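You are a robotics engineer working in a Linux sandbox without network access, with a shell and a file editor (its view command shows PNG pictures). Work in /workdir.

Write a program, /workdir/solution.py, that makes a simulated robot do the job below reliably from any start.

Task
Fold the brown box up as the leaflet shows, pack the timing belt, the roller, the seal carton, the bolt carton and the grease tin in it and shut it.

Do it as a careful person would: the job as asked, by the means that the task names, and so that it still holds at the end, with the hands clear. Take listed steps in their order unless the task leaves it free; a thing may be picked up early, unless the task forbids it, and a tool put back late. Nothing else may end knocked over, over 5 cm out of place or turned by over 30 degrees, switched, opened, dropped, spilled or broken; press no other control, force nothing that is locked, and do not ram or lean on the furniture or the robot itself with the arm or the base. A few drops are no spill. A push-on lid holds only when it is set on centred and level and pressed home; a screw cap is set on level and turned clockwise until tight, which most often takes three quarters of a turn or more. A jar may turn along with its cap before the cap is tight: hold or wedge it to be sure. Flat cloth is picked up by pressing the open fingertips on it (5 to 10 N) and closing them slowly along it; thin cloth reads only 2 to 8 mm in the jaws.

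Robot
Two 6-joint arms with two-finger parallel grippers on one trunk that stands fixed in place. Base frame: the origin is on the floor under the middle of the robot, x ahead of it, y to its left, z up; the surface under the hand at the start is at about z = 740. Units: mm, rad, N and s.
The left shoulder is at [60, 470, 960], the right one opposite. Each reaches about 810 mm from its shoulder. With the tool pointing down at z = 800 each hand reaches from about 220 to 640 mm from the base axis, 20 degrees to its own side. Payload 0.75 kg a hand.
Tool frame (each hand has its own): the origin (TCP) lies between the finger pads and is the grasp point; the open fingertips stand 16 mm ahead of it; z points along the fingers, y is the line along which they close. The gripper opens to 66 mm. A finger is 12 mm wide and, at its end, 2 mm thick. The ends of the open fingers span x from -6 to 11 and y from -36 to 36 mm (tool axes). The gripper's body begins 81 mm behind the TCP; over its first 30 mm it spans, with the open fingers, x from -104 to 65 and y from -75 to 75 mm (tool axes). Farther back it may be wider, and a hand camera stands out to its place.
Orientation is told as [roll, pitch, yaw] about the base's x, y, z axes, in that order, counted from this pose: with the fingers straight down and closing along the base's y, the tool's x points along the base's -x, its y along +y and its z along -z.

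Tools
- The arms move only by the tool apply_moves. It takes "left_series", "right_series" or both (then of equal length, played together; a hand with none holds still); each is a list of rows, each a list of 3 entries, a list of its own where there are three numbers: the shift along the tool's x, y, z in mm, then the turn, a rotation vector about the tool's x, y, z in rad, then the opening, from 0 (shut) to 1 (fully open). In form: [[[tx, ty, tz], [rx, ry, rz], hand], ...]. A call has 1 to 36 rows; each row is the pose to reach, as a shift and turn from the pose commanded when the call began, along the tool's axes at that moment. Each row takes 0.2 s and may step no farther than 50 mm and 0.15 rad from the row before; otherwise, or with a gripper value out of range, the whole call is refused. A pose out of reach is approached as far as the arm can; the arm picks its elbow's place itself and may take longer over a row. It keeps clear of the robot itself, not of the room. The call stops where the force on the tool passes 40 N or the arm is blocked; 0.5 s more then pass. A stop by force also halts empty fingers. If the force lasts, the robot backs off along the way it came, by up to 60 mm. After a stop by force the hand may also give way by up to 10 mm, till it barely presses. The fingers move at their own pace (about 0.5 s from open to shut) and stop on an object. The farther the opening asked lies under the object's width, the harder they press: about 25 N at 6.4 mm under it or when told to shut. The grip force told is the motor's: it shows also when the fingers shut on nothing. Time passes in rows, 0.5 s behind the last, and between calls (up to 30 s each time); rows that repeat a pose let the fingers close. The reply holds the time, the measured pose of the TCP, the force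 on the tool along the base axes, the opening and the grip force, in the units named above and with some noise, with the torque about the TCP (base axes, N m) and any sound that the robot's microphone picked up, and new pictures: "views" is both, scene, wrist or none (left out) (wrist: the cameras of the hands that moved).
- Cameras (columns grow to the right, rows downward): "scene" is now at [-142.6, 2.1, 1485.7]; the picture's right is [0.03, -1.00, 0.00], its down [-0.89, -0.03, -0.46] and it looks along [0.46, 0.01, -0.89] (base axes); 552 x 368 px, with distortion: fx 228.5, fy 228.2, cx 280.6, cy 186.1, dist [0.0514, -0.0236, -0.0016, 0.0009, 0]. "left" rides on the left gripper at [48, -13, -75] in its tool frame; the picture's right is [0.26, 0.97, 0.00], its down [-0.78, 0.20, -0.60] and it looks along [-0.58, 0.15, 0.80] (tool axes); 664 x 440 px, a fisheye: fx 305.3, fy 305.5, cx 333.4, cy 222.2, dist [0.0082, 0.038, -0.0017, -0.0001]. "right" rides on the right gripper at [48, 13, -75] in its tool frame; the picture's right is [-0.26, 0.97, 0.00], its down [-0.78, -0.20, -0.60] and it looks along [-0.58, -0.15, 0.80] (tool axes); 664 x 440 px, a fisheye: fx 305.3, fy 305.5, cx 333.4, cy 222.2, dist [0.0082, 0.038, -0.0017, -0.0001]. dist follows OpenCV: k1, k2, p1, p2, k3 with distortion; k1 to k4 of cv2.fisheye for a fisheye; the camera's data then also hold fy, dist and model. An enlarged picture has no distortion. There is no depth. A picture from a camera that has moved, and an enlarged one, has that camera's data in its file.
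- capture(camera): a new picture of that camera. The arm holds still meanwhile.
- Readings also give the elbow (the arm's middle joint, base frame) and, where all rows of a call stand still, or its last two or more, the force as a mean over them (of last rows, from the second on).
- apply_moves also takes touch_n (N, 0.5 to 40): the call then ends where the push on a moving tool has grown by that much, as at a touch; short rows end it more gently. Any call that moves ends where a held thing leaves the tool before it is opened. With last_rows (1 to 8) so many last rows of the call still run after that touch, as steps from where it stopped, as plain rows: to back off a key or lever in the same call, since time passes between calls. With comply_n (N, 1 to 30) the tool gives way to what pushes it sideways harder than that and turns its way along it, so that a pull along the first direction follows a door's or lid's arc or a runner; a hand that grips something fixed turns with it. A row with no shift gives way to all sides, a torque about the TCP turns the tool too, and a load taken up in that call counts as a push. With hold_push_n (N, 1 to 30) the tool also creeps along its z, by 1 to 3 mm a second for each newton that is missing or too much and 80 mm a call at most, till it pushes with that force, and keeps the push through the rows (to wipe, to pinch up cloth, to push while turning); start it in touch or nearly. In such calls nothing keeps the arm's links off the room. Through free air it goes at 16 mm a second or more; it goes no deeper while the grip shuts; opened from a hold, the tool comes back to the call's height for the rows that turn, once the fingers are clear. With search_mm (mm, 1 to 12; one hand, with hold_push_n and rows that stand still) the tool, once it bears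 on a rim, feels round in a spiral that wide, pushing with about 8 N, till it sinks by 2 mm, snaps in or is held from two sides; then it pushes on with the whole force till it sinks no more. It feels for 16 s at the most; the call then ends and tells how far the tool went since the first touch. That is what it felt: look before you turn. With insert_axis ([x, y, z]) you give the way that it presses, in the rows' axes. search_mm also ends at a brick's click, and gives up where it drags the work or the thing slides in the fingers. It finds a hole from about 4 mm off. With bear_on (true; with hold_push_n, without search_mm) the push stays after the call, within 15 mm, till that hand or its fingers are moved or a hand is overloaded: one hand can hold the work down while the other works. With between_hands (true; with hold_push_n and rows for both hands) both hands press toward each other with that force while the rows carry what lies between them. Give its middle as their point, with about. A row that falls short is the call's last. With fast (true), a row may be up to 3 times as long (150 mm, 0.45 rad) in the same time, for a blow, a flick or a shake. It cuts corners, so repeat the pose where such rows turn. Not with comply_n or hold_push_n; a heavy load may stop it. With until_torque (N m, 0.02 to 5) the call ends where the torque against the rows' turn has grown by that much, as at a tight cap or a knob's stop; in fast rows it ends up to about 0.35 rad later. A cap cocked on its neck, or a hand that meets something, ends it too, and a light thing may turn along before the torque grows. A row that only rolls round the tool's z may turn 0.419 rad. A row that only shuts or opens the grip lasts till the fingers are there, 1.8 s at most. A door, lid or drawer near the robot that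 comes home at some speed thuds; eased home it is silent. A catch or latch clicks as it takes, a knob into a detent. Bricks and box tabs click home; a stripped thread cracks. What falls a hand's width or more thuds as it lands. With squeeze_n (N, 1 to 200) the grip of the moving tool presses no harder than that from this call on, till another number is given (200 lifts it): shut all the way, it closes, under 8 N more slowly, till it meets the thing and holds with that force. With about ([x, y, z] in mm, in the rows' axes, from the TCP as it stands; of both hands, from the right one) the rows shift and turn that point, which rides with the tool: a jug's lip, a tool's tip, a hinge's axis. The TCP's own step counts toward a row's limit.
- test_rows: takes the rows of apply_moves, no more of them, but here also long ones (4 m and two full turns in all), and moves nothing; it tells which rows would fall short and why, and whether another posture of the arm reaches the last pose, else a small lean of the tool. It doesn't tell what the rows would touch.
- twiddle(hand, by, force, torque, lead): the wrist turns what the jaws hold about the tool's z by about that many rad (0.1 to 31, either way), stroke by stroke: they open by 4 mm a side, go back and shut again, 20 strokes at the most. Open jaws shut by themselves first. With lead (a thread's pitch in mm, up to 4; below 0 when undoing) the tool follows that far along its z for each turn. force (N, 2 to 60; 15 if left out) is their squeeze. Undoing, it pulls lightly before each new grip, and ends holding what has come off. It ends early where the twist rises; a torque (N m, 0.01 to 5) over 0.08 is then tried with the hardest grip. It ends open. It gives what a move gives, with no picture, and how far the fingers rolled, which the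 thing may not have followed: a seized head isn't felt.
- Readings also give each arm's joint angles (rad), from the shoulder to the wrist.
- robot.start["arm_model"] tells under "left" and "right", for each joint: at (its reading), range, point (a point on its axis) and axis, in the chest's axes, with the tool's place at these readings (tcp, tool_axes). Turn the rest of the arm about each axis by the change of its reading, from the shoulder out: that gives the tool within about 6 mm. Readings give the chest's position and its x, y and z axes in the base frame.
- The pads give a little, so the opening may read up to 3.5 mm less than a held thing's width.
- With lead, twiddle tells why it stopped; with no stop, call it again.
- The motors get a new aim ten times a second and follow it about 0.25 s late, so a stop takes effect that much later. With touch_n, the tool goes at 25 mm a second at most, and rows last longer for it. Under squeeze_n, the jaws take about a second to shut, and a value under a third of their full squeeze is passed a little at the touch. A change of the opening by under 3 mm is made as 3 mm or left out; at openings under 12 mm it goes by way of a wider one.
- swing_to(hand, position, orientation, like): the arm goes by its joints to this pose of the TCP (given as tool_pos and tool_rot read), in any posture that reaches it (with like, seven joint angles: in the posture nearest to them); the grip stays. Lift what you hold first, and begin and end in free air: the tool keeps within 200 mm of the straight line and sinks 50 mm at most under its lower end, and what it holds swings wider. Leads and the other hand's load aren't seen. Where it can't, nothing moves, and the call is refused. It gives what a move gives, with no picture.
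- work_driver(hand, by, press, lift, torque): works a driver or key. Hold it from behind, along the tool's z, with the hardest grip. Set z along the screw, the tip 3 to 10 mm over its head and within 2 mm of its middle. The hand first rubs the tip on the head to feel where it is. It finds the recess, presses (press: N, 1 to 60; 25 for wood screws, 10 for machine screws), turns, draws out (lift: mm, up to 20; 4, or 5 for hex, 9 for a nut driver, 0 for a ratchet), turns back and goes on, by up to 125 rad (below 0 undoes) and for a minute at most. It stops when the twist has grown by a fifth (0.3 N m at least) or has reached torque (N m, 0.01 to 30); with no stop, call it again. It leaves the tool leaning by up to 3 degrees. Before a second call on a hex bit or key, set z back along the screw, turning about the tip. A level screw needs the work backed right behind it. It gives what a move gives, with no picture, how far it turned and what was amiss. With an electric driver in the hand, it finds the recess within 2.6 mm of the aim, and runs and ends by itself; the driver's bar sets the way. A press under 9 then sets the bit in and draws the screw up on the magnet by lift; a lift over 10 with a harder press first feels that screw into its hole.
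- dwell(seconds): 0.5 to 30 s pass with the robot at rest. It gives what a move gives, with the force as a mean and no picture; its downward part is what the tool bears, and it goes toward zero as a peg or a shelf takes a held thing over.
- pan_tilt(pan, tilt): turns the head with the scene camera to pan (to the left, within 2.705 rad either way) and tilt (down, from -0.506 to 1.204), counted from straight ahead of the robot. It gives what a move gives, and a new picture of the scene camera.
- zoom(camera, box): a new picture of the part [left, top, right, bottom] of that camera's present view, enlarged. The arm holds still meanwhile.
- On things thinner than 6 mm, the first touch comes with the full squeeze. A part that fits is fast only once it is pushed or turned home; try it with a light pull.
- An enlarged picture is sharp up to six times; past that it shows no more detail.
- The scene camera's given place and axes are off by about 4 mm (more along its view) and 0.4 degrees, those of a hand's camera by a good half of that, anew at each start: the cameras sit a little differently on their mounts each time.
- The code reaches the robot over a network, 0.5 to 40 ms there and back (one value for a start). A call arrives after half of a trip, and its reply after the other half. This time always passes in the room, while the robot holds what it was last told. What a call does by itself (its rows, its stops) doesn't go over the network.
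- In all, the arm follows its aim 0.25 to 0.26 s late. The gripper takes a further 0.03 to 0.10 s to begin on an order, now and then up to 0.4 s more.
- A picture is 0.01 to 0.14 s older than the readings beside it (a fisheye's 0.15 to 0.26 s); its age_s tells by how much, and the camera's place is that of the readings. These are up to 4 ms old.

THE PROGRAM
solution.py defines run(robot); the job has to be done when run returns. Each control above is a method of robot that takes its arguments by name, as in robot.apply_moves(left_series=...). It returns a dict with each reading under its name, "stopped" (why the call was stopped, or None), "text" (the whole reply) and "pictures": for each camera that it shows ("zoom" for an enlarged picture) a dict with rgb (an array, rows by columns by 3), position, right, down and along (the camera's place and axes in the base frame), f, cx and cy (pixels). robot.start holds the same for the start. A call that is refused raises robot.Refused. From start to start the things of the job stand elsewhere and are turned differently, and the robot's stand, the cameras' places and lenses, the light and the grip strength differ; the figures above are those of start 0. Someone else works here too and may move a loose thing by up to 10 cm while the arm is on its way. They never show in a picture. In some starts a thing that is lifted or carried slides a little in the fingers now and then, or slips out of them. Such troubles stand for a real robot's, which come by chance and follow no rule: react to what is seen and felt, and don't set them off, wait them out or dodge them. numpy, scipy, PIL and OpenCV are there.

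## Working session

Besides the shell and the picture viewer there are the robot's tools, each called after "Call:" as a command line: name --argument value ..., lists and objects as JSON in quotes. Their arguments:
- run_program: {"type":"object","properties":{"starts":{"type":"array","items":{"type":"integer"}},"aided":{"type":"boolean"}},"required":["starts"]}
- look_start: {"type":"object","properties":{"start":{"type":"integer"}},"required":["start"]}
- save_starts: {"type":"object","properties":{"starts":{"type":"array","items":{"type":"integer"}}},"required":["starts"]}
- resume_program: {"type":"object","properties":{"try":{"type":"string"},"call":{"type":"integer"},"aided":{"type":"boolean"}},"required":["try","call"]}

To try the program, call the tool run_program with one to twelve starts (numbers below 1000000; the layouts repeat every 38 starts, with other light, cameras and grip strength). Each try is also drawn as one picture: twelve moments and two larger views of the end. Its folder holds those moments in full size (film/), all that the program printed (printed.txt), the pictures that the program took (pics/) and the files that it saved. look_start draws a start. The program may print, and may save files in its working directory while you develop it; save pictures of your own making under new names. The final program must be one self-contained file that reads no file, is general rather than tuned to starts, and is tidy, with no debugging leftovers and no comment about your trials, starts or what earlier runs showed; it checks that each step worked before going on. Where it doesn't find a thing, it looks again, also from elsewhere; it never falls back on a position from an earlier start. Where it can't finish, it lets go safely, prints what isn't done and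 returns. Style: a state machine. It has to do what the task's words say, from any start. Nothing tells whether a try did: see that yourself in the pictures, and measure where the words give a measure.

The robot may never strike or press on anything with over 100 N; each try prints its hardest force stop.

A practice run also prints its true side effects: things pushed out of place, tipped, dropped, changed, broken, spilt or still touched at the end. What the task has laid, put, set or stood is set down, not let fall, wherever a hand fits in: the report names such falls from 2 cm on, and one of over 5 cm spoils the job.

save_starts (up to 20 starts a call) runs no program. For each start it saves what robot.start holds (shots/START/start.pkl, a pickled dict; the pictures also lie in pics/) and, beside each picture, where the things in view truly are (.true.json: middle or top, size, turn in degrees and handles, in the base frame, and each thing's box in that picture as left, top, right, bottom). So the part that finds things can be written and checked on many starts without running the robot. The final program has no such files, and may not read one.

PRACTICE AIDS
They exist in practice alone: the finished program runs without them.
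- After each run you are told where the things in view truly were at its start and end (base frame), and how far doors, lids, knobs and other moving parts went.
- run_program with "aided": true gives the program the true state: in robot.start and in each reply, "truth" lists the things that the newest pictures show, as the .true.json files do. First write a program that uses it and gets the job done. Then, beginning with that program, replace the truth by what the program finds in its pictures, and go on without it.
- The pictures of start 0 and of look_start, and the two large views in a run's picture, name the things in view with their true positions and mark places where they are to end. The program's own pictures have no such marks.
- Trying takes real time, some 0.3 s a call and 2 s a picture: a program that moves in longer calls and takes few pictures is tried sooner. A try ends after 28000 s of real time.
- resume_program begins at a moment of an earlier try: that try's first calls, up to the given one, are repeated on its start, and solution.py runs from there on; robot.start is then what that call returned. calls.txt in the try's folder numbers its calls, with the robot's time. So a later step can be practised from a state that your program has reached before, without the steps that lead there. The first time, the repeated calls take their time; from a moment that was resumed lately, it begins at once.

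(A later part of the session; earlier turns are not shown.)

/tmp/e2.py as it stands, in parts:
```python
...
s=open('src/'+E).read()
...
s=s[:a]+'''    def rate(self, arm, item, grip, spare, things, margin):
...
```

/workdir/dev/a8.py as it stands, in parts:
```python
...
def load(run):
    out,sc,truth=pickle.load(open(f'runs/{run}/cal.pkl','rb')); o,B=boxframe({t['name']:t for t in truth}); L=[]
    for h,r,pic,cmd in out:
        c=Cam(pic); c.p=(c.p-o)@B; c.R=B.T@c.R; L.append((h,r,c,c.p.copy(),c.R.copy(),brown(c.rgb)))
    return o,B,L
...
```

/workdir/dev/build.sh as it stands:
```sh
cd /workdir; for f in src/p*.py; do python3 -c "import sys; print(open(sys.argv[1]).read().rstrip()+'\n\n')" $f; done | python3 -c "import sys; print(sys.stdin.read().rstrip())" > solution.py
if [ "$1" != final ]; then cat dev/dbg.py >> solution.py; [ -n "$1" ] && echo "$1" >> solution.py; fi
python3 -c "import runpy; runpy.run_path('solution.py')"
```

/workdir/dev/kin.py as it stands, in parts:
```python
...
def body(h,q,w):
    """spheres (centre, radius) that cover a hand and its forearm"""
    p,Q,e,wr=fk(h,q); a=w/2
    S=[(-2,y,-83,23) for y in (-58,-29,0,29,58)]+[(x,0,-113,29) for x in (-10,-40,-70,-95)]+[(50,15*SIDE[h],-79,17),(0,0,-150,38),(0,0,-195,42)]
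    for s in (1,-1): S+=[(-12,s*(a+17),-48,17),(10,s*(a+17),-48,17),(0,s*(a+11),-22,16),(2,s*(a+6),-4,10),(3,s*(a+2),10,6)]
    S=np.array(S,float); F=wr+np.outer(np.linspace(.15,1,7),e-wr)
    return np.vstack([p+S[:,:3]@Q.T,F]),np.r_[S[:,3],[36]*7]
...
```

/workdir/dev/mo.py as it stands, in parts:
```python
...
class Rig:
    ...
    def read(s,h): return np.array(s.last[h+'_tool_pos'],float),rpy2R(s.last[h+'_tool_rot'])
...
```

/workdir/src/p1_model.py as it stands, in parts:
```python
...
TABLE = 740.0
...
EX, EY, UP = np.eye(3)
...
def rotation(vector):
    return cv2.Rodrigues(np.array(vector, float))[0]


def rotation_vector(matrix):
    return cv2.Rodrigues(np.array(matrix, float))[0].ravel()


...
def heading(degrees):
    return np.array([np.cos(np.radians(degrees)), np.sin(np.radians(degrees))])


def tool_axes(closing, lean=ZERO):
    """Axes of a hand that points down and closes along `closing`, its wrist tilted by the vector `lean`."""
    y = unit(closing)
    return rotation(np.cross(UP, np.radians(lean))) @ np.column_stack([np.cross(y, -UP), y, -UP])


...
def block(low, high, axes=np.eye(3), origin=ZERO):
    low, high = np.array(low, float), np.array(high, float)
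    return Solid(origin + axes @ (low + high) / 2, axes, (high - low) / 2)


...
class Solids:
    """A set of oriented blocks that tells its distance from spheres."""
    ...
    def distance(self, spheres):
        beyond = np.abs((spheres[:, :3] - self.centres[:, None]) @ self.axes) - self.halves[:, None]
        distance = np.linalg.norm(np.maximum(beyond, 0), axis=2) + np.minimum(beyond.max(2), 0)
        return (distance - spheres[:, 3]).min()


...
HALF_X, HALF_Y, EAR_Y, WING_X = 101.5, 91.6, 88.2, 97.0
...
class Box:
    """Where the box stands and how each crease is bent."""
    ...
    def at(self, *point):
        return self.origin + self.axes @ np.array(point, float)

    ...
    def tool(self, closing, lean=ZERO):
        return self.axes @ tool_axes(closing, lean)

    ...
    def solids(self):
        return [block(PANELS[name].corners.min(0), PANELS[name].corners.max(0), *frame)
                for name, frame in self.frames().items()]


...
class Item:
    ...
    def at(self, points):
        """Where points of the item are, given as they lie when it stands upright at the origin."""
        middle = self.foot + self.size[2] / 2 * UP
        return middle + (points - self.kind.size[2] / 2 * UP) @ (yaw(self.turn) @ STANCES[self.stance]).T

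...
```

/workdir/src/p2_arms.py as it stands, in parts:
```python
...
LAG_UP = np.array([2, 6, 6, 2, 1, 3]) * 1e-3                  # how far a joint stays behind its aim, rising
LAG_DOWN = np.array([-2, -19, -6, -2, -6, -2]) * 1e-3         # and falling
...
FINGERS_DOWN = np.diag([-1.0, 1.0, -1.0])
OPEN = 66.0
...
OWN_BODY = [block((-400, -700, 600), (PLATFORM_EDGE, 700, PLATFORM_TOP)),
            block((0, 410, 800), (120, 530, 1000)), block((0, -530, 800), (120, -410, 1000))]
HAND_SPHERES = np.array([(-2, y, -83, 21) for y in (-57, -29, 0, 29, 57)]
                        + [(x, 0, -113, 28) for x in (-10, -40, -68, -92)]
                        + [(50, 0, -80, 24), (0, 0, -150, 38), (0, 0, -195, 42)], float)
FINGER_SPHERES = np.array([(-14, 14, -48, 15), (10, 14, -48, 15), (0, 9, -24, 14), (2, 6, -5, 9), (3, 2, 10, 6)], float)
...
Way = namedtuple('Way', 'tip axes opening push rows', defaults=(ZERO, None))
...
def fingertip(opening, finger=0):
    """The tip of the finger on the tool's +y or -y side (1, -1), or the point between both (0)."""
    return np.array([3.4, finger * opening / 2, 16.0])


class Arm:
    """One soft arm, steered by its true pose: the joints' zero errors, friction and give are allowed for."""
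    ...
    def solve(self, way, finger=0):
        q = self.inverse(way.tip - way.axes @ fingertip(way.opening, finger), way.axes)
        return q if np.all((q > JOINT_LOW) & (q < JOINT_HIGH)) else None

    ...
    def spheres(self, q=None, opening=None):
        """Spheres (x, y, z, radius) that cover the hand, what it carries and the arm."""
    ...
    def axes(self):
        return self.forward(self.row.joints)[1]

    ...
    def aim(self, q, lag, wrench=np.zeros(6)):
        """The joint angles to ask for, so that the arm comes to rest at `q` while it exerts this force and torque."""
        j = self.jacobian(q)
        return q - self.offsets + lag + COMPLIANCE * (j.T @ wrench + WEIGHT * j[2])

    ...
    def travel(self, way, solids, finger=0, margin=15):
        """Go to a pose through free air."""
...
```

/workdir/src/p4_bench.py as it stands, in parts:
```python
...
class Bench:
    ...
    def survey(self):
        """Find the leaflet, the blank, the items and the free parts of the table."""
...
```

```bash
cd /workdir && for s in 44 52; do sed -n '/== raise the lid/,$p' runs/141_start$s/printed.txt | head -24 | cut -c1-330; done; sed -n '/def steady/,/^class /p' src/p5_skills.py
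```

```text
== raise the lid @call 874 t=1642
  look78[875] s q=0.99 at [374.7 -18.5   0.1] err [-2.1  1.5  0.1] bw=1/0 l=-1/-0
  steady[880] w=2.5 fw=89 wt=92 iw=87 fs=89 ffe=90 fbe=87 ns=90 nfe=90
  look79[882] s q=0.99 at [374.8 -19.8  -0.6] err [-2.4  1.4  0. ]
   NOTE[887] right hand out of reach, approached as far as the arm can: row 14 (row 14: the arm would meet the robot's body; short by 5.0 mm and 0.035 rad) steady:1523 spread_walls:2111 raise_lid:2116
Failed to raise the lid: a move was stopped: out of reach.
  anchor[889] right err [-8.7  5.8  4.3] -> [-0.7 -0.9  3.1] other [-1.5  1.5  1.5] -> [-1.5  1.5  1.5] F [ 1.  0. -0.] -> [ 1.  0. -0.] w 14.5 dt 0.8 _anchor:2284 travel:541 park:1199
== raise the lid @call 891 t=1677
  look80[892] s q=0.99 at [367.4 -22.1  -0.7] err [-2.2  1.3  0.2] bw=1/0 l=-1/-0
  steady[897] w=2.7 fw=89 wt=92 iw=87 fs=89 ffe=90 fbe=87 ns=89 nfe=90
  look81[899] s q=0.99 at [366.2 -22.   -0.9] err [-2.2  1.4  0. ]
   NOTE[904] right hand out of reach, approached as far as the arm can: row 12 (row 12: the arm would meet the robot's body; short by 4.0 mm and 0.017 rad) steady:1523 spread_walls:2111 raise_lid:2116
Failed to raise the lid: a move was stopped: out of reach.
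  anchor[906] right err [-2.6 -0.1  2.2] -> [-3.3 -2.   1. ] other [-1.7  1.6  1.7] -> [-1.7  1.6  1.7] F [0. 0. 0.] -> [0. 1. 0.] w 14.3 dt 0.8 _anchor:2284 travel:541 park:1199
== raise the lid @call 908 t=1711
  look82[909] s q=0.99 at [364.9 -22.6  -0.8] err [-2.5  1.8  0.1] bw=1/0 l=-1/-0
  steady[914] w=2.7 fw=89 wt=92 iw=87 fs=89 ffe=90 fbe=87 ns=89 nfe=90
  look83[916] s q=0.99 at [365.8 -24.2  -1.2] err [-2.   1.4  0.1]
   NOTE[921] right hand out of reach, approached as far as the arm can: row 11 (row 11: the arm would meet the robot's body; short by 3.0 mm and 0.017 rad) steady:1523 spread_walls:2111 raise_lid:2116
Failed to raise the lid: a move was stopped: out of reach.
  anchor[923] right err [-3.3 -0.2  1.5] -> [-1.3 -1.9  1.5] other [-1.8  1.6  1.8] -> [-1.8  1.6  1.8] F [0. 0. 0.] -> [1. 1. 1.] w 14.1 dt 0.7 _anchor:2284 travel:541 park:1199
== raise the lid @call 925 t=1746
  look84[926] s q=0.99 at [365.4 -24.2  -1.2] err [-2.2  1.4  0.2] bw=1/0 l=-1/-0
  steady[931] w=2.5 fw=89 wt=92 iw=87 fs=89 ffe=90 fbe=87 ns=89 nfe=90
== raise the lid @call 833 t=1535
  look74[834] s q=0.99 at [375.6 -21.5   0.5] err [-2.  -4.9 -1. ] bw=1/0 l=-1/-0
  steady[839] w=2.7 fw=89 wt=93 iw=86 fs=89 ffe=90 fbe=87 ns=90 nfe=90
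  look75[841] s q=0.99 at [376.9 -22.2   0.4] err [-1.5 -5.  -1.2]
   NOTE[846] right hand out of reach, approached as far as the arm can: row 14 (row 14: the arm would meet the robot's body; short by 4.0 mm and 0.017 rad) steady:1523 spread_walls:2111 raise_lid:2116
Failed to raise the lid: a move was stopped: out of reach.
  anchor[848] right err [-10.6   4.1   1.7] -> [-1.9 -2.8  1. ] other [-0.5  0.3  1.9] -> [-0.5  0.3  1.9] F [ 2. -0. -0.] -> [ 1.  0. -0.] w 14.6 dt 0.8 _anchor:2284 travel:541 park:1199
== raise the lid @call 850 t=1571
  look76[851] s q=0.99 at [368.4 -25.6   0.5] err [-1.8 -4.8 -0.7] bw=1/0 l=-1/-0
  steady[856] w=2.7 fw=89 wt=92 iw=87 fs=89 ffe=90 fbe=87 ns=89 nfe=90
  look77[858] s q=0.99 at [368.5 -25.9   0.3] err [-1.9 -4.9 -0.9]
   NOTE[863] right hand out of reach, approached as far as the arm can: row 13 (row 13: the arm would meet the robot's body; short by 6.0 mm and 0.035 rad) steady:1523 spread_walls:2111 raise_lid:2116
Failed to raise the lid: a move was stopped: out of reach.
  anchor[865] right err [-5.4  1.   3.5] -> [-1.  -1.9  4. ] other [-0.9  0.3  2.3] -> [-0.9  0.3  2.3] F [-0.  2.  0.] -> [-1. -0.  0.] w 14.3 dt 0.7 _anchor:2284 travel:541 park:1199
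== raise the lid @call 867 t=1606
  look78[868] s q=0.98 at [366.5 -27.    0.3] err [-1.9 -4.8 -0.7] bw=1/0 l=-0/-0
  steady[873] w=2.7 fw=89 wt=92 iw=87 fs=89 ffe=90 fbe=87 ns=89 nfe=90
  look79[875] s q=0.99 at [366.8 -27.8   0. ] err [-1.6 -4.6 -1. ]
   NOTE[880] right hand out of reach, approached as far as the arm can: row 12 (row 12: the arm would meet the robot's body; short by 4.0 mm and 0.017 rad) steady:1523 spread_walls:2111 raise_lid:2116
Failed to raise the lid: a move was stopped: out of reach.
  anchor[882] right err [-5.8  0.3  2.2] -> [-1.6 -1.8  3. ] other [-1.1  0.5  2.4] -> [-1.1  0.5  2.5] F [ 0. -0.  0.] -> [ 0.  1. -0.] w 14.3 dt 0.8 _anchor:2284 travel:541 park:1199
== raise the lid @call 884 t=1640
  look80[885] s q=0.98 at [366.1 -28.4   0.2] err [-2.3 -4.8 -0.7] bw=1/0 l=-0/-0
  steady[890] w=2.7 fw=89 wt=92 iw=87 fs=89 ffe=90 fbe=87 ns=89 nfe=90
    def steady(self, arm, side):
        """Take hold of a side wall, press the box down on the table and draw the wall out to make room for its wing."""
        box = self.bench.box

        def ways(closing):
            return [Way(box.at(side * HALF_X, -35, 32), box.tool(closing * EX, -35 * EY), 22)]

        way = ways(self.easiest(arm, (1, -1), ways))[0]
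        self.approach(arm, way._replace(tip=way.tip + 40 * UP))
        way = arm.descend(way, (30, 20, 8))
        outward = Way(way.tip, rotation(0.1 * side * box.axes[:, 1]) @ way.axes, 0, box.axes @ (5 * side, 0, -12), 4)
        arm.move(way, way._replace(opening=0, rows=7), way._replace(opening=0, push=-12 * UP), outward, squeeze_n=15)
        if not 1 < arm.width < 5:
            raise Trouble('the side wall is not in the fingers')

    def lift_lid(self, arm):
        """Take the lid by its near wing and bend it up, so that a finger fits under it."""
        box = self.bench.box
        start = box.angles['back wall'] + box.angles['lid']

        def way(bend, opening=0):
            return Way(box.at(-WING_X, *lid_point(0.56 * bend, 0.44 * bend, 125, 20.5)), box.tool(-EX, -0.25 * bend * EY),
                       opening, UP * (bend > start))

        self.approach(arm, way(start, 26))
        arm.move(way(start)._replace(rows=7), squeeze_n=12)
        arm.move(*map(way, np.linspace(start, 82, 12)[1:]))
        arm.wait(1)
        arm.move(*(way(bend)._replace(push=ZERO) for bend in (70, 58, 47, 37)))
        self.lift_off(arm, 200, 26)

    def peg(self, back, lid, along, lean, force=0):
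        """The shut fingertips behind the lid, this far along it; their flank bears on its edge while it is low."""
        box, flank = self.bench.box, 102 - lean
        point = lid_point(back, lid, along, -6)
        if flank > back + lid:
            point = lid_point(back, lid, LID, -6) - (LID - along) * heading(flank)
        return Way(box.at(0, *point), box.tool(-EX, lean * EY), 0, box.axes @ np.r_[0, force * heading(back + lid + 90)])

    def swing_lid(self, arm, stages):
        """Push the lid up and over from behind, through those of these stages that lie ahead of it."""
        box = self.bench.box
        back, lid = box.angles['back wall'], box.angles['lid']
        ahead = [stage for stage in stages if sum(stage[:2]) > back + lid + 5] or stages[-1:]
        first = self.peg(back, lid, *ahead[0][2:4])
        behind = box.axes @ np.r_[0, heading(max(0, back + lid - 90))]
        arm.travel(Way(first.tip + 50 * behind, first.axes, 0), self.bench.solids(box=True))
        arm.move(first, step=15)
        for way in (self.peg(*stage) for stage in ahead):
            arm.move(way, step=15)
            if np.linalg.norm(arm.tip() - way.tip) > 14:
                raise Trouble('the lid is stuck')
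        arm.wait(4)
        self.bench.expect(back_wall=90, lid=stages[-1][1])

    def tuck_flap(self, arm, backstop):
        """With one finger on the lid and one on the flap, bend the flap in and steer it down behind the front wall."""
        box, opening, bias = self.bench.box, 48, np.zeros(3)

        def on_flap(lid, flap, radius=28):
            return lid_point(90, lid, LID, 0) + radius * heading(90 + lid + flap) + 2 * heading(lid + flap)

        def way(lid, front, forward=0, down=1):
            along = [lid_point(90, lid, s, -2.5) for s in np.arange(100, LID, 0.25)]
            rear = min(along, key=lambda p: abs(np.linalg.norm(p - front) - opening) + 1000 * (p[0] < front[0]))
            lean = np.degrees(np.arctan2(*(rear - front)[::-1]))
            return Way(box.at(0, *rear) + bias, box.tool(EY, -lean * EY), opening, box.axes @ (0, forward, -down))

        first = way(72, on_flap(72, min(48, box.angles['flap'] - 6)))
        arm.travel(Way(first.tip + 60 * UP, first.axes, opening), self.bench.solids(box=True), 1)
        bias += arm.descend(first._replace(push=ZERO), (45, 30, 15), 1).tip - first.tip
        arm.move(first._replace(tip=first.tip + bias), finger=1, step=5)

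        stop = Way(box.at(0, 106, 38), box.tool(-EX, 45 * EY), 0)
        backstop.move(Way(backstop.tip() + 10 * UP, stop.axes, 0), stop._replace(tip=stop.tip + 45 * UP))
        stop = backstop.descend(stop, (30, 15))
        backstop.move(stop, Way(stop.tip - 8.5 * box.axes[:, 1], stop.axes, 0, -2 * box.axes[:, 1], 4))

        def gets_to(lid, front, forward=0, down=1):
            rows = arm.line([way(lid, front, forward, down)], 1, step=5, turn=0.04)
            counter = Way(stop.tip - 8.5 * box.axes[:, 1], stop.axes, 0, -(2 + forward) * box.axes[:, 1], len(rows))
            self.body.play({arm: rows, backstop: backstop.line([counter])})
            error = way(lid, front).tip - bias - arm.tip(1)
            if error[2] > -5:
                bias[:] += 0.4 * error
            return error[2] > -5

        for flap, forward in (60, 1), (80, 3), (104, 4.5):
            gets_to(72, on_flap(72, flap), forward)
        for farther in (0, 3, 6, 9):
            gets_to(76, on_flap(76, 104, 27) + (farther, 0), 5 + farther / 3)
            if gets_to(80, (farther - 78, 58), 5.5 + farther / 3) and gets_to(83, (-84, 58), 1):
                break
        else:
            raise Trouble('the flap does not go in behind the front wall')
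        for stage in (87, (-89, 56), 0, 2), (90, (-89, 52), 0, 4), (90, (-89, 52), 0, 6):
            gets_to(*stage)
        arm.shift(80 * UP)
        backstop.move(Way(backstop.tip() + box.axes @ (0, 30, 10), stop.axes, 0), step=5)
        self.bench.expect(back_wall=90, lid=90, flap=90)


# The front wall's, its top's and the inner wall's angles; the wrist's lean; the opening; how far behind the edge
# the finger pushes; the push on the card and the push toward the box; the share of the error that is taken up.
FRONT_ROLL = (
    ((10, 12, 10), 46, 0, 8, 1, 2, 0),
    ((24, 15, 22), 46, 0, 8, 2, 2, 0.7),
    ((45, 17, 24), 44, 20, 12, 3, 0, 0),
    ((60, 20, 25), 42, 50, 14, 3, 0, 0.7),
    ((70, 26, 27), 40, 66, 14, 3, 0, 0.7),
    ((75, 36, 33), 35, 66, 14, 3, 0, 0.7),
    ((78, 50, 44), 28, 66, 13, 4, 0, 0),
    ((80, 64, 54), 17, 58, 11, 5, 0, 0),
    ((83, 75, 63), 10, 44, 10, 5, 0, -1),
    ((86, 84, 73), 5, 27, 10, 4, 2, -1),
    ((90, 90, 90), 0, 5, 12, 0, 3, 0),
)
# The back wall's and the lid's angles, how far along the lid the fingertips are, the wrist's lean, the push.
LID_UP = ((28, 10, 150, 48, 1), (47, 13, 150, 48, 1), (62, 14, 150, 48, 1), (76, 14, 140, 48, 1), (90, 12, 130, 45, 1))
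LID_OVER = (*LID_UP, (90, 35, 120, 42, 1), (90, 48, 115, 42, 1), (90, 58, 100, 44, 1), (90, 70, 70, 48, 2))


def lid_point(back, lid, along, inside):
    """Y and height of a point `along` the lid from its crease and `inside` it."""
    return (HALF_Y, 1.5) + WALL * heading(back) + along * heading(back + lid) + inside * heading(back + lid + 90)


# How an item is held: the angle between the closing line and the item's length, and the lean about that line.
Grip = namedtuple('Grip', 'across lean')
# What folding needs free, as corners in the box frame: the blank with room for fingers, and for the front roll.
ELBOW_ROOM = (((-178, -215), (178, 330)), ((-110, 0), (110, 385)), ((0, -350), (90, 0)))
BLANK = (((-155, -150), (155, 310)), ((-105, -200), (105, 358)))


def intrudes(item, box, areas, margin=0):
    flat = np.array([box.local(np.r_[point, TABLE])[:2] for point in (*item.outline(), item.foot[:2])])
    return any(np.all((flat > np.subtract(low, margin)) & (flat < np.add(high, margin)), axis=1).any() for low, high in areas)


class Carrying(Hands):
```

```bash
cd /workdir && cat > /tmp/clr.py <<'EOF'
import pickle,glob,sys,re,numpy as np
np.set_printoptions(precision=1,suppress=True,linewidth=200)
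src=''.join(open(f'/workdir/src/{n}').read()+'\n' for n in ('p1_model.py','p2_arms.py')); exec(src)
def mk(name,off):
    a=Arm.__new__(Arm); a.name=name; a.sign=1. if name=='right' else -1.; a.shoulder=np.array([60.0,-a.sign*470,960.0]); a.offsets=off; a.load=np.zeros((0,4)); return a
for d in sorted(glob.glob('/workdir/runs/141_*')+glob.glob('/workdir/runs/136_*')):
    t=open(d+'/printed.txt').read(); m=re.search(r'== raise the lid @call \d+ t=(\d+)',t)
    if not m: continue
    f=min(glob.glob(d+'/st_*.pkl'),key=lambda f:abs(float(f.split('st_')[1].split('_')[0])-int(m[1]))); s=pickle.load(open(f,'rb'))
    a=mk('right',s['arms'][1]['offsets']); box=Box(*s['box'][0],s['box'][1]); out=[]
    for closing in (1,-1):
        way=Way(box.at(-HALF_X,-35,32),box.tool(closing*EX,-35*EY),22)
        w=Way(way.tip,rotation(-0.1*box.axes[:,1])@way.axes,0,box.axes@(-5,0,-12)); q=a.solve(w)
        if q is None: out.append(None); continue
        o=a.aim(q,(LAG_UP+LAG_DOWN)/2,np.r_[w.push,np.cross(w.axes@fingertip(0)/1000,w.push)])
        S=a.spheres(o,0); dd=np.array([Solids(OWN_BODY[:1]).distance(x[None]) for x in S]); k=dd.argmin()
        out.append((closing,round(float(dd[k]),1),int(k),S[k]))
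    print(d[-11:],'FAIL' if 'would meet' in t else '    ',box.place[0].round(),*out, a.offsets*1e3)
EOF
python3 /tmp/clr.py; sed -n '/^class Solids/,/^def sphere_gap/p' src/p1_model.py | head -40
```

```text
136_start15      380.0 (1, 14.2, 10, array([ 202.2, -117. ,  843.8,   21. ])) (-1, 19.4, 14, array([ 201.2, -108.2,  850.1,   21. ])) [ 11.3  -1.9   1.9  -7.  -41.6  -2.9]
136_start23      380.0 (1, 8.0, 10, array([ 198.7, -110.1,  838.5,   21. ])) (-1, 13.3, 14, array([ 197.8, -100.9,  844.8,   21. ])) [-16.2 -11.1  10.7  21.2  13.5 -46.1]
136_start25      376.0 (1, 8.4, 10, array([ 194.8, -112.7,  840.8,   21. ])) (-1, 14.2, 14, array([ 193.6, -103.5,  847.2,   21. ])) [-11.8   4.1  -4.8 -35.3   8.7  53. ]
136_start39      378.0 (1, 17.7, 10, array([ 209.3, -118.3,  843.1,   21. ])) (-1, 22.5, 14, array([ 208.5, -109.1,  849.6,   21. ])) [ 22.6   4.5  -3.7 -72.7   5.1  44.2]
136_start41      380.0 (1, 8.0, 10, array([ 199. , -123.8,  838.4,   21. ])) (-1, 13.0, 14, array([ 197.7, -114.9,  844.5,   21. ])) [ -1.6  -0.1  -4.6  23.1 -19.4  66.3]
136_start46      373.0 (1, 17.7, 10, array([ 206.4, -112.3,  845.3,   21. ])) (-1, 23.0, 14, array([ 205.7, -103.2,  851.8,   21. ])) [ 26.6  -1.5   9.6 -68.7  -5.6   3. ]
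136_start47      374.0 (1, 11.4, 10, array([ 202.3, -115. ,  840.5,   21. ])) (-1, 16.8, 14, array([ 201.7, -105.6,  846.9,   21. ])) [ 11.3  -2.2   1.9 -24.4  21.3 -11.6]
136_start53      378.0 (1, 12.4, 10, array([ 199.9, -115.3,  842.9,   21. ])) (-1, 17.7, 14, array([ 198.9, -106.5,  849.1,   21. ])) [  9.5  -6.    5.6  -5.9 -42.4  -1.3]
136_start56      376.0 (1, 12.3, 10, array([ 198. , -112.5,  843.7,   21. ])) (-1, 17.8, 14, array([ 197. , -103.9,  849.9,   21. ])) [ 14.6  -4.6   6.9  15.  -54.8  -5.3]
136_start61      380.0 (1, 7.9, 10, array([ 199.2, -115. ,  838.2,   21. ])) (-1, 13.2, 14, array([ 198.3, -105.8,  844.5,   21. ])) [-15.1 -11.4  10.5  21.4  14.2 -42. ]
/136_start8      375.0 (1, 19.4, 10, array([ 208.6, -111.8,  845.8,   21. ])) (-1, 24.5, 14, array([ 207.9, -102.7,  852.3,   21. ])) [ 25.8  -0.4   9.2 -68.6  -5.9  -0.3]
141_start10      376.0 (1, 11.8, 10, array([ 197.7, -114.5,  843.3,   21. ])) (-1, 17.4, 14, array([ 196.5, -105.7,  849.6,   21. ])) [  6.4  -1.9   7.9  -0.8 -35.1  23.3]
141_start40      380.0 (1, 8.6, 10, array([ 202.6, -119.2,  836.8,   21. ])) (-1, 13.3, 14, array([ 201.5, -109.8,  843.1,   21. ])) [-9.1 -3.1  1.2 10.7 27.4 35.5]
141_start42      378.0 (1, 9.0, 10, array([ 200.4, -114.6,  838.8,   21. ])) (-1, 14.4, 14, array([ 199.8, -105. ,  845.2,   21. ])) [-13.6  -4.2   2.5  20.4  48.7 -89.8]
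141_start43      377.0 (1, 3.8, 10, array([ 196.7, -122.7,  834.9,   21. ])) (-1, 8.9, 14, array([ 195.2, -113.5,  841.1,   21. ])) [-12.9  -8.7   7.8  61.3   2.3  55.5]
141_start44 FAIL 375.0 (1, 5.8, 10, array([ 192.7, -113.3,  838.7,   21. ])) (-1, 11.6, 14, array([ 191.5, -104.2,  845. ,   21. ])) [-9.9 -7.3  8.8 35.8 -7.4  7.2]
141_start45      377.0 (1, 9.1, 10, array([ 200.8, -120.3,  838.6,   21. ])) (-1, 14.1, 14, array([ 199.9, -111.1,  844.8,   21. ])) [ 3.3 -5.8  2.5 17.1  2.  -1.5]
141_start49      378.0 (1, 10.6, 10, array([ 201.8, -120.6,  839.8,   21. ])) (-1, 15.8, 14, array([ 201.1, -111.3,  846.1,   21. ])) [  6.5   1.6  -9.4  -3.3  10.2 -13.5]
141_start50      384.0 (1, 8.5, 10, array([ 198.5, -113.8,  839.3,   21. ])) (-1, 13.6, 14, array([ 197.1, -104.9,  845.4,   21. ])) [-15.4  -4.5   4.6  44.2 -28.4  23. ]
141_start51      378.0 (1, 7.2, 10, array([ 195.9, -124.2,  839. ,   21. ])) (-1, 12.6, 14, array([ 194.5, -115.4,  845.2,   21. ])) [  0.3  -3.5  -2.2  38.1 -38.8  40.3]
141_start52 FAIL 376.0 (1, 4.3, 10, array([ 191.4, -114.6,  837.5,   21. ])) (-1, 10.2, 14, array([ 190.3, -105.1,  843.8,   21. ])) [-29.8  -4.5   6.6  37.5  37.1 -23.4]
141_start54      377.0 (1, 3.9, 10, array([ 195.1, -124.9,  835.8,   21. ])) (-1, 9.3, 14, array([ 193.9, -115.6,  842. ,   21. ])) [-15.8  -2.2  -2.3  57.1  19.6  18.4]
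141_start88      382.0 (1, 8.3, 10, array([ 197.4, -122.1,  839.6,   21. ])) (-1, 13.6, 14, array([ 196. , -113.2,  845.7,   21. ])) [-14.7  -4.3   4.4  44.3 -28.3  19.6]
class Solids:
    """A set of oriented blocks that tells its distance from spheres."""

    def __init__(self, solids):
        self.centres, self.axes, self.halves = (np.array(v) for v in zip(*solids))

    def distance(self, spheres):
        beyond = np.abs((spheres[:, :3] - self.centres[:, None]) @ self.axes) - self.halves[:, None]
        distance = np.linalg.norm(np.maximum(beyond, 0), axis=2) + np.minimum(beyond.max(2), 0)
        return (distance - spheres[:, 3]).min()


def sphere_gap(a, b):
```

```bash
cd /workdir && cat > dev/x42.py <<'EOF'
def EXP(job):
    job.survey()
    arm = job.right; rb = job.body.robot
    arm.travel(Way(np.array([380, -80, TABLE + 120.]), FINGERS_DOWN, OPEN), job.bench.solids(box=True))
    random = np.random.default_rng(1); data = []
    def free(place, axes):
        s, a = arm.sent
        far = place + (120, 0, 60)
        rows = [[(a.T @ (p - s)).tolist(), rotation_vector(a.T @ axes).tolist(), 0.0] for p in (far, place)]
        t = rb.test_rows(right_series=rows)['text']
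        if len(data) < 1: print(t[:400])
        return ('body' not in t, 'short' in t and 'body' not in t)
    samples = [(c * EX, -l * EY, r, 32) for c in (1, -1) for l in (20, 28, 35) for r in (0, -0.1)]
    samples += [(np.r_[heading(random.uniform(0, 360)), 0], random.uniform(0, 45) * np.r_[heading(random.uniform(-130, 130)), 0], 0, random.uniform(-10, 40)) for _ in range(110)]
    for closing, lean, r, z in samples:
        axes = rotation(r * EY) @ tool_axes(closing, lean); tip = np.array([0, -70, TABLE + z]); off = axes @ fingertip(0)
        if any(arm.solve(Way(tip + x * EX, axes, 0)) is None for x in (200, 260, 330)) or len(data) > 52: continue
        lo, hi, bad = 170, 330, False
        for _ in range(7):
            mid = (lo + hi) / 2; ok, odd = free(tip + mid * EX - off, axes); bad |= odd
            lo, hi = (lo, mid) if ok else (mid, hi)
        data.append((tip + hi * EX - off, axes, bad)); print(closing, lean, r, round(z), hi, bad)
    _pk.dump(data, open('body.pkl', 'wb'))
EOF
sh dev/build.sh "MAX_FAIL=9;exec(open('/workdir/dev/x42.py').read())"
```

```text
(no output)
```

Call:
run_program --starts '[44]'

```text
start 44: the program ran to its end; ended at 17 s after 380 calls; force stops 0; side effects: none; picture: runs/142_start44/film.png
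truly, at the start (base frame, mm): brown box middle [462.0, -27.0, 741.0], turned 11.0 degrees; timing belt middle [616.0, -285.0, 753.0], turned 109.0 degrees; brown box inside top [462.0, -25.0, 743.0], turned 11.0 degrees; roller middle [327.0, -289.0, 753.0], turned 152.0 degrees; seal carton middle [422.0, 463.0, 751.0], turned -150.0 degrees; bolt carton middle [667.0, 390.0, 752.0], turned -57.0 degrees; grease tin middle [524.0, 447.0, 752.0], turned 102.0 degrees; brown box left front ear middle [361.0, -166.0, 741.0], turned to -0.0 degrees (shut 90.0, open 0.0); brown box front wall middle [484.0, -140.0, 741.0], turned to -0.0 degrees (shut 90.0, open 0.0); brown box left side middle [338.0, -50.0, 741.0], turned to 0.0 degrees (shut 90.0, open 0.0); brown box wall top middle [489.0, -167.0, 741.0], turned to -0.0 degrees (shut 90.0, open 0.0); brown box inner wall middle [494.0, -194.0, 741.0], turned to 0.0 degrees (shut 90.0, open 0.0); brown box lid flap middle [400.0, 300.0, 741.0], turned to 0.0 degrees (shut 90.0, open 0.0); brown box lid middle [419.0, 196.0, 741.0], turned to 0.0 degrees (shut 90.0, open 0.0); brown box left lid wing middle [305.0, 177.0, 741.0], turned to 0.0 degrees (shut 90.0, open 0.0); brown box left back ear middle [317.0, 63.0, 741.0], turned to 0.0 degrees (shut 90.0, open 0.0)
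truly, at the end (base frame, mm): brown box middle [462.0, -27.0, 741.0], turned 11.0 degrees; timing belt middle [616.0, -285.0, 753.0], turned 109.0 degrees; brown box inside top [462.0, -25.0, 743.0], turned 11.0 degrees; roller middle [327.0, -289.0, 753.0], turned 152.0 degrees; seal carton middle [422.0, 463.0, 751.0], turned -150.0 degrees; bolt carton middle [667.0, 390.0, 752.0], turned -57.0 degrees; grease tin middle [524.0, 447.0, 752.0], turned 102.0 degrees; brown box left side middle [338.0, -50.0, 741.0], turned to 0.0 degrees (shut 90.0, open 0.0); brown box left front ear middle [361.0, -166.0, 741.0], turned to -0.0 degrees (shut 90.0, open 0.0); brown box front wall middle [484.0, -140.0, 741.0], turned to -0.0 degrees (shut 90.0, open 0.0); brown box wall top middle [489.0, -167.0, 741.0], turned to -0.0 degrees (shut 90.0, open 0.0); brown box left back ear middle [317.0, 63.0, 741.0], turned to 0.0 degrees (shut 90.0, open 0.0); brown box inner wall middle [494.0, -194.0, 741.0], turned to 0.0 degrees (shut 90.0, open 0.0); brown box back wall middle [440.0, 87.0, 741.0], turned to -0.0 degrees (shut 90.0, open 0.0); brown box right side middle [585.0, -3.0, 741.0], turned to 0.0 degrees (shut 90.0, open 0.0); brown box right front ear middle [607.0, -118.0, 741.0], turned to -0.0 degrees (shut 90.0, open 0.0)
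truly, parts that move: brown box left front ear turns from 90 (shut) to 0 (open) degrees: -0 at the start, -0 to -0 on the way, -0 at the end; brown box front wall turns from 90 (shut) to 0 (open) degrees: -0 at the start, -0 to -0 on the way, -0 at the end; brown box left side turns from 90 (shut) to 0 (open) degrees: 0 at the start, 0 to 0 on the way, 0 at the end; brown box wall top turns from 90 (shut) to 0 (open) degrees: -0 at the start, -0 to -0 on the way, -0 at the end; brown box inner wall turns from 90 (shut) to 0 (open) degrees: 0 at the start, 0 to 0 on the way, 0 at the end; brown box lid flap turns from 90 (shut) to 0 (open) degrees: 0 at the start, 0 to 0 on the way, 0 at the end; brown box lid turns from 90 (shut) to 0 (open) degrees: 0 at the start, 0 to 0 on the way, 0 at the end; brown box left lid wing turns from 90 (shut) to 0 (open) degrees: 0 at the start, 0 to 0 on the way, 0 at the end
```

```bash
cd /workdir && cut -c1-300 runs/142_start44/printed.txt | grep -v "^ *$" | awk 'NR<8 || NR>14' | head -80
```

```text
  anchor[1] left err [ 0. -0.  0.] -> [-0.2 -0.1 -1.6] other [-0. -0.  0.] -> [-0.2 -0.1  0. ] F [-0. -0.  0.] -> [2. 1. 2.] w 65.9 dt 0.8 _anchor:2284 travel:541 park:1199
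  anchor[3] right err [-0.3 -0.1 -0.1] -> [-0.8 -0.7 -2.8] other [ 0.2 -0.6  3.4] -> [-0.3 -0.4  3.6] F [3. 0. 1.] -> [ 3. -0.  1.] w 65.9 dt 0.7 _anchor:2284 travel:541 park:1199
  map_table[8] (array([676., 114.]), np.float64(258.0), [np.float64(-620.0)], [np.float64(744.0)], {'timi': [619.0, -295.0], 'roll': [328.0, -297.0], 'seal': [424.0, 462.0], 'bolt': [672.0, 387.0], 'grea': [526.0, 444.0]}, {})
every row is in reach
right hand would fall short: row 2 (row 2: the arm would meet the robot's body; short by 28.0 mm and 0.0 rad; no clear posture reaches the last pose from here)
right hand would fall short: row 2 (row 2: the arm would meet the robot's body; short by 8.0 mm and 0.0 rad; no clear posture reaches the last pose from here; it does with the tool turned by [0.0, 0.244, 0.087] rad about the base axes)
every row is in reach
[1. 0. 0.] [ -0. -35.  -0.] 0 32 247.5 False
[1. 0. 0.] [ -0. -35.  -0.] -0.1 32 256.25 False
[-1. -0. -0.] [ -0. -20.  -0.] 0 32 235.0 False
[-1. -0. -0.] [ -0. -20.  -0.] -0.1 32 241.25 False
[-1. -0. -0.] [ -0. -28.  -0.] 0 32 235.0 False
[-1. -0. -0.] [ -0. -28.  -0.] -0.1 32 241.25 False
[-1. -0. -0.] [ -0. -35.  -0.] 0 32 236.25 False
[-1. -0. -0.] [ -0. -35.  -0.] -0.1 32 255.0 False
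[-1.  -0.1  0. ] [ -1.9 -42.7   0. ] 0 37 251.25 False
[-0.4  0.9  0. ] [ 1.6 19.   0. ] 0 10 225.0 False
[-1.  -0.3  0. ] [0.5 1.1 0. ] 0 17 242.5 False
[-0.5  0.9  0. ] [ 22.2 -27.6   0. ] 0 13 193.75 False
[0.7 0.7 0. ] [  4.  -17.7   0. ] 0 3 228.75 False
[ 0. -1.  0.] [12.6 -0.8  0. ] 0 39 171.25 True
[ 1.  -0.2  0. ] [32.   6.1  0. ] 0 4 206.25 False
[1.  0.2 0. ] [23.4 -4.4  0. ] 0 -7 210.0 False
[ 0.5 -0.8  0. ] [22.9  1.1  0. ] 0 28 171.25 True
[0.4 0.9 0. ] [  6.1 -35.6   0. ] 0 -6 215.0 False
[-0.2  1.   0. ] [0.3 0.2 0. ] 0 26 207.5 False
[ 0.5 -0.9  0. ] [  3.5 -12.2   0. ] 0 22 171.25 True
[ 0.3 -0.9  0. ] [ -0.7 -43.4   0. ] 0 14 291.25 False
[-0.5 -0.8  0. ] [ 3.8 10.4  0. ] 0 1 226.25 False
[ 0.5 -0.9  0. ] [0.3 2.8 0. ] 0 -2 171.25 True
[-0.7  0.7  0. ] [ 9.2 10.9  0. ] 0 -1 223.75 False
[-0.8  0.6  0. ] [ 0.1 -0.2  0. ] 0 11 237.5 False
[0.8 0.6 0. ] [ 24.4 -14.7   0. ] 0 26 205.0 False
[-0.6 -0.8  0. ] [-1.9 19.3  0. ] 0 22 233.75 False
[ 0.4 -0.9  0. ] [15.1  3.   0. ] 0 0 171.25 True
[ 1. -0.  0.] [ 4.9 -9.8  0. ] 0 -6 242.5 False
[-0.7  0.7  0. ] [13.9 12.9  0. ] 0 13 218.75 False
[-0.9  0.3  0. ] [ -3.3 -16.2   0. ] 0 0 255.0 False
[-0.2  1.   0. ] [  9.3 -10.6   0. ] 0 19 198.75 False
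[0.9 0.5 0. ] [  5.8 -21.2   0. ] 0 -3 238.75 False
[-1. -0.  0.] [ 21.1 -28.3   0. ] 0 28 212.5 False
[-1.  -0.2  0. ] [-3.4  5.8  0. ] 0 10 256.25 False
[-0.3  1.   0. ] [ -5.1 -37.8   0. ] 0 27 243.75 False
[0.4 0.9 0. ] [  6.1 -16.6   0. ] 0 32 215.0 False
[-1.  -0.1  0. ] [12.4 -6.3  0. ] 0 37 221.25 False
[-0.6 -0.8  0. ] [14.7 -8.8  0. ] 0 15 217.5 False
[1.  0.1 0. ] [-12.   18.7   0. ] 0 4 270.0 False
[-0. -1.  0.] [  5.  -19.3   0. ] 0 35 202.5 False
[1.  0.1 0. ] [-8.7 10.5  0. ] 0 3 266.25 False
[ 0.6 -0.8  0. ] [ 4.9 26.8  0. ] 0 22 171.25 True
[-0.7  0.8  0. ] [-18.7 -28.7   0. ] 0 12 217.5 True
[-0.7  0.7  0. ] [ -2.5 -21.3   0. ] 0 1 237.5 False
[-0.9 -0.4  0. ] [ 4.3 16.9  0. ] 0 20 238.75 False
[ 0.6 -0.8  0. ] [29.5 14.7  0. ] 0 4 171.25 True
[ 0.2 -1.   0. ] [ -3.9 -10.6   0. ] 0 38 171.25 True
[-1.  -0.2  0. ] [34.5  4.6  0. ] 0 21 206.25 False
final 
```

```bash
cd /workdir && grep -v "^ *$" runs/142_start44/printed.txt | sed -n '11,16p' | cut -c1-100; cat > /tmp/fitb.py <<'EOF'
import pickle,numpy as np
np.set_printoptions(precision=1,suppress=True,linewidth=200)
src=''.join(open(f'/workdir/src/{n}').read()+'\n' for n in ('p1_model.py','p2_arms.py')); exec(src)
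D=[d for d in pickle.load(open('/workdir/runs/142_start44/body.pkl','rb')) if not d[2]]
S=np.vstack([FINGER_SPHERES,FINGER_SPHERES*(1,-1,1,1),HAND_SPHERES])
def cl(X0,Z0):
    sol=Solids([block((-400,-700,600),(X0,700,Z0))]); out=[]
    for p,a,_ in D:
        s=S.copy(); s[:,:3]=s[:,:3]@a.T+p; dd=[sol.distance(x[None]) for x in s]; out.append((min(dd),int(np.argmin(dd)),*s[np.argmin(dd),[0,2]]))
    return np.array(out)
best=sorted((cl(X,Z)[:,0].std(),X,Z) for X in range(150,200,5) for Z in range(790,900,10))[:5]; print(best)
for X,Z in ((185,813),best[0][1:]):
    c=cl(X,Z); print(X,Z); print(c[np.argsort(c[:,0])].T)
EOF
python3 /tmp/fitb.py
```

```text
[1. 0. 0.] [ -0. -20.  -0.] 0 32 235.0 False
[1. 0. 0.] [ -0. -20.  -0.] -0.1 32 241.25 False
[1. 0. 0.] [ -0. -28.  -0.] 0 32 235.0 False
[1. 0. 0.] [ -0. -28.  -0.] -0.1 32 241.25 False
[1. 0. 0.] [ -0. -35.  -0.] 0 32 247.5 False
[1. 0. 0.] [ -0. -35.  -0.] -0.1 32 256.25 False
[(np.float64(8.266941530208838), 195, 860), (np.float64(8.32294021323054), 150, 790), (np.float64(8.564425442637976), 190, 860), (np.float64(8.582599020733666), 155, 790), (np.float64(8.588309855274542), 155, 800)]
185 813
[[-11.3  -8.7  -8.4  -5.2  -3.3  -3.1  -1.1  -0.4   1.6   2.8   3.3   4.    5.3   7.1   7.3   8.3   8.4  10.6  11.   12.4  12.9  13.6  15.2  15.7  16.1  16.4  16.4  16.7  16.8  17.   17.4  17.8
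   19.1  21.7  21.8  22.   22.2  22.7  23.   23.1  23.3  24.4  24.6  24.8]
 [ 19.   18.   19.   19.   10.   10.   19.   10.   10.   10.    2.    1.   14.    1.   14.   14.    0.   10.    0.   14.   10.    0.    9.   14.    6.   14.   10.    9.   10.    4.   14.   14.
    2.    5.   14.    2.   14.   14.   10.    1.    5.    0.    1.    1. ]
 [181.9 200.3 200.  191.7 200.3 194.5 188.8 201.3 195.7 194.  202.3 200.  202.8 199.1 197.  210.9 208.4 191.7 209.4 193.3 199.5 212.1 206.2 191.1 210.2 189.9 190.5 207.7 176.1 208.  205.3 195.7
  218.1 221.  175.6 220.7 179.2 187.5 175.4 221.  221.  223.8 221.5 221. ]
 [825.7 824.8 817.3 830.5 821.9 828.1 835.6 825.6 832.9 835.1 810.2 824.7 832.4 830.  838.6 826.7 805.3 843.9 821.8 845.4 843.7 822.  771.7 849.2 831.3 850.1 850.  750.  850.8 766.7 845.5 850.3
  805.6 820.3 855.8 818.1 856.2 856.6 857.  825.4 826.2 819.6 828.2 829.9]]
195 860
[[-37.1 -34.4 -30.2 -30.2 -27.3 -26.5 -26.1 -25.5 -25.2 -25.1 -24.9 -24.8 -24.6 -24.4 -24.3 -24.1 -24.  -22.7 -22.7 -22.  -21.8 -21.5 -20.3 -20.3 -20.3 -19.8 -19.1 -19.  -19.  -17.9 -17.8 -17.4
  -16.5 -15.7 -14.1 -13.2 -13.  -10.9 -10.7 -10.5 -10.5  -5.6   4.1   4.5]
 [ 19.   19.   10.   19.   19.   19.   14.   10.   14.   18.   14.   14.   18.   14.   10.   10.   10.   14.   18.   10.   19.   10.   14.   10.   14.    0.   14.   14.   19.   19.   10.   14.
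   10.   10.   14.   14.   14.   19.   14.   14.   10.   10.   14.   14. ]
 [181.9 184.6 176.1 188.8 191.7 169.2 189.9 190.5 175.6 151.5 191.1 179.2 154.  187.5 191.7 178.  175.4 193.3 200.3 194.  161.9 194.5 195.7 195.7 175.1 190.2 178.  197.  200.  201.1 178.  191.6
  199.5 200.3 178.  202.8 203.  182.5 205.3 193.6 205.5 210.4 186.5 215.9]
 [825.7 848.1 850.8 835.6 830.5 857.5 850.1 850.  855.8 862.9 849.2 856.2 863.4 856.6 843.9 856.9 857.  845.4 824.8 835.1 862.2 828.1 850.3 832.9 860.7 832.4 861.9 838.6 817.3 846.2 863.2 863.6
  843.7 821.9 866.9 832.4 853.8 873.1 845.5 870.5 860.5 856.4 885.1 874.5]]
```

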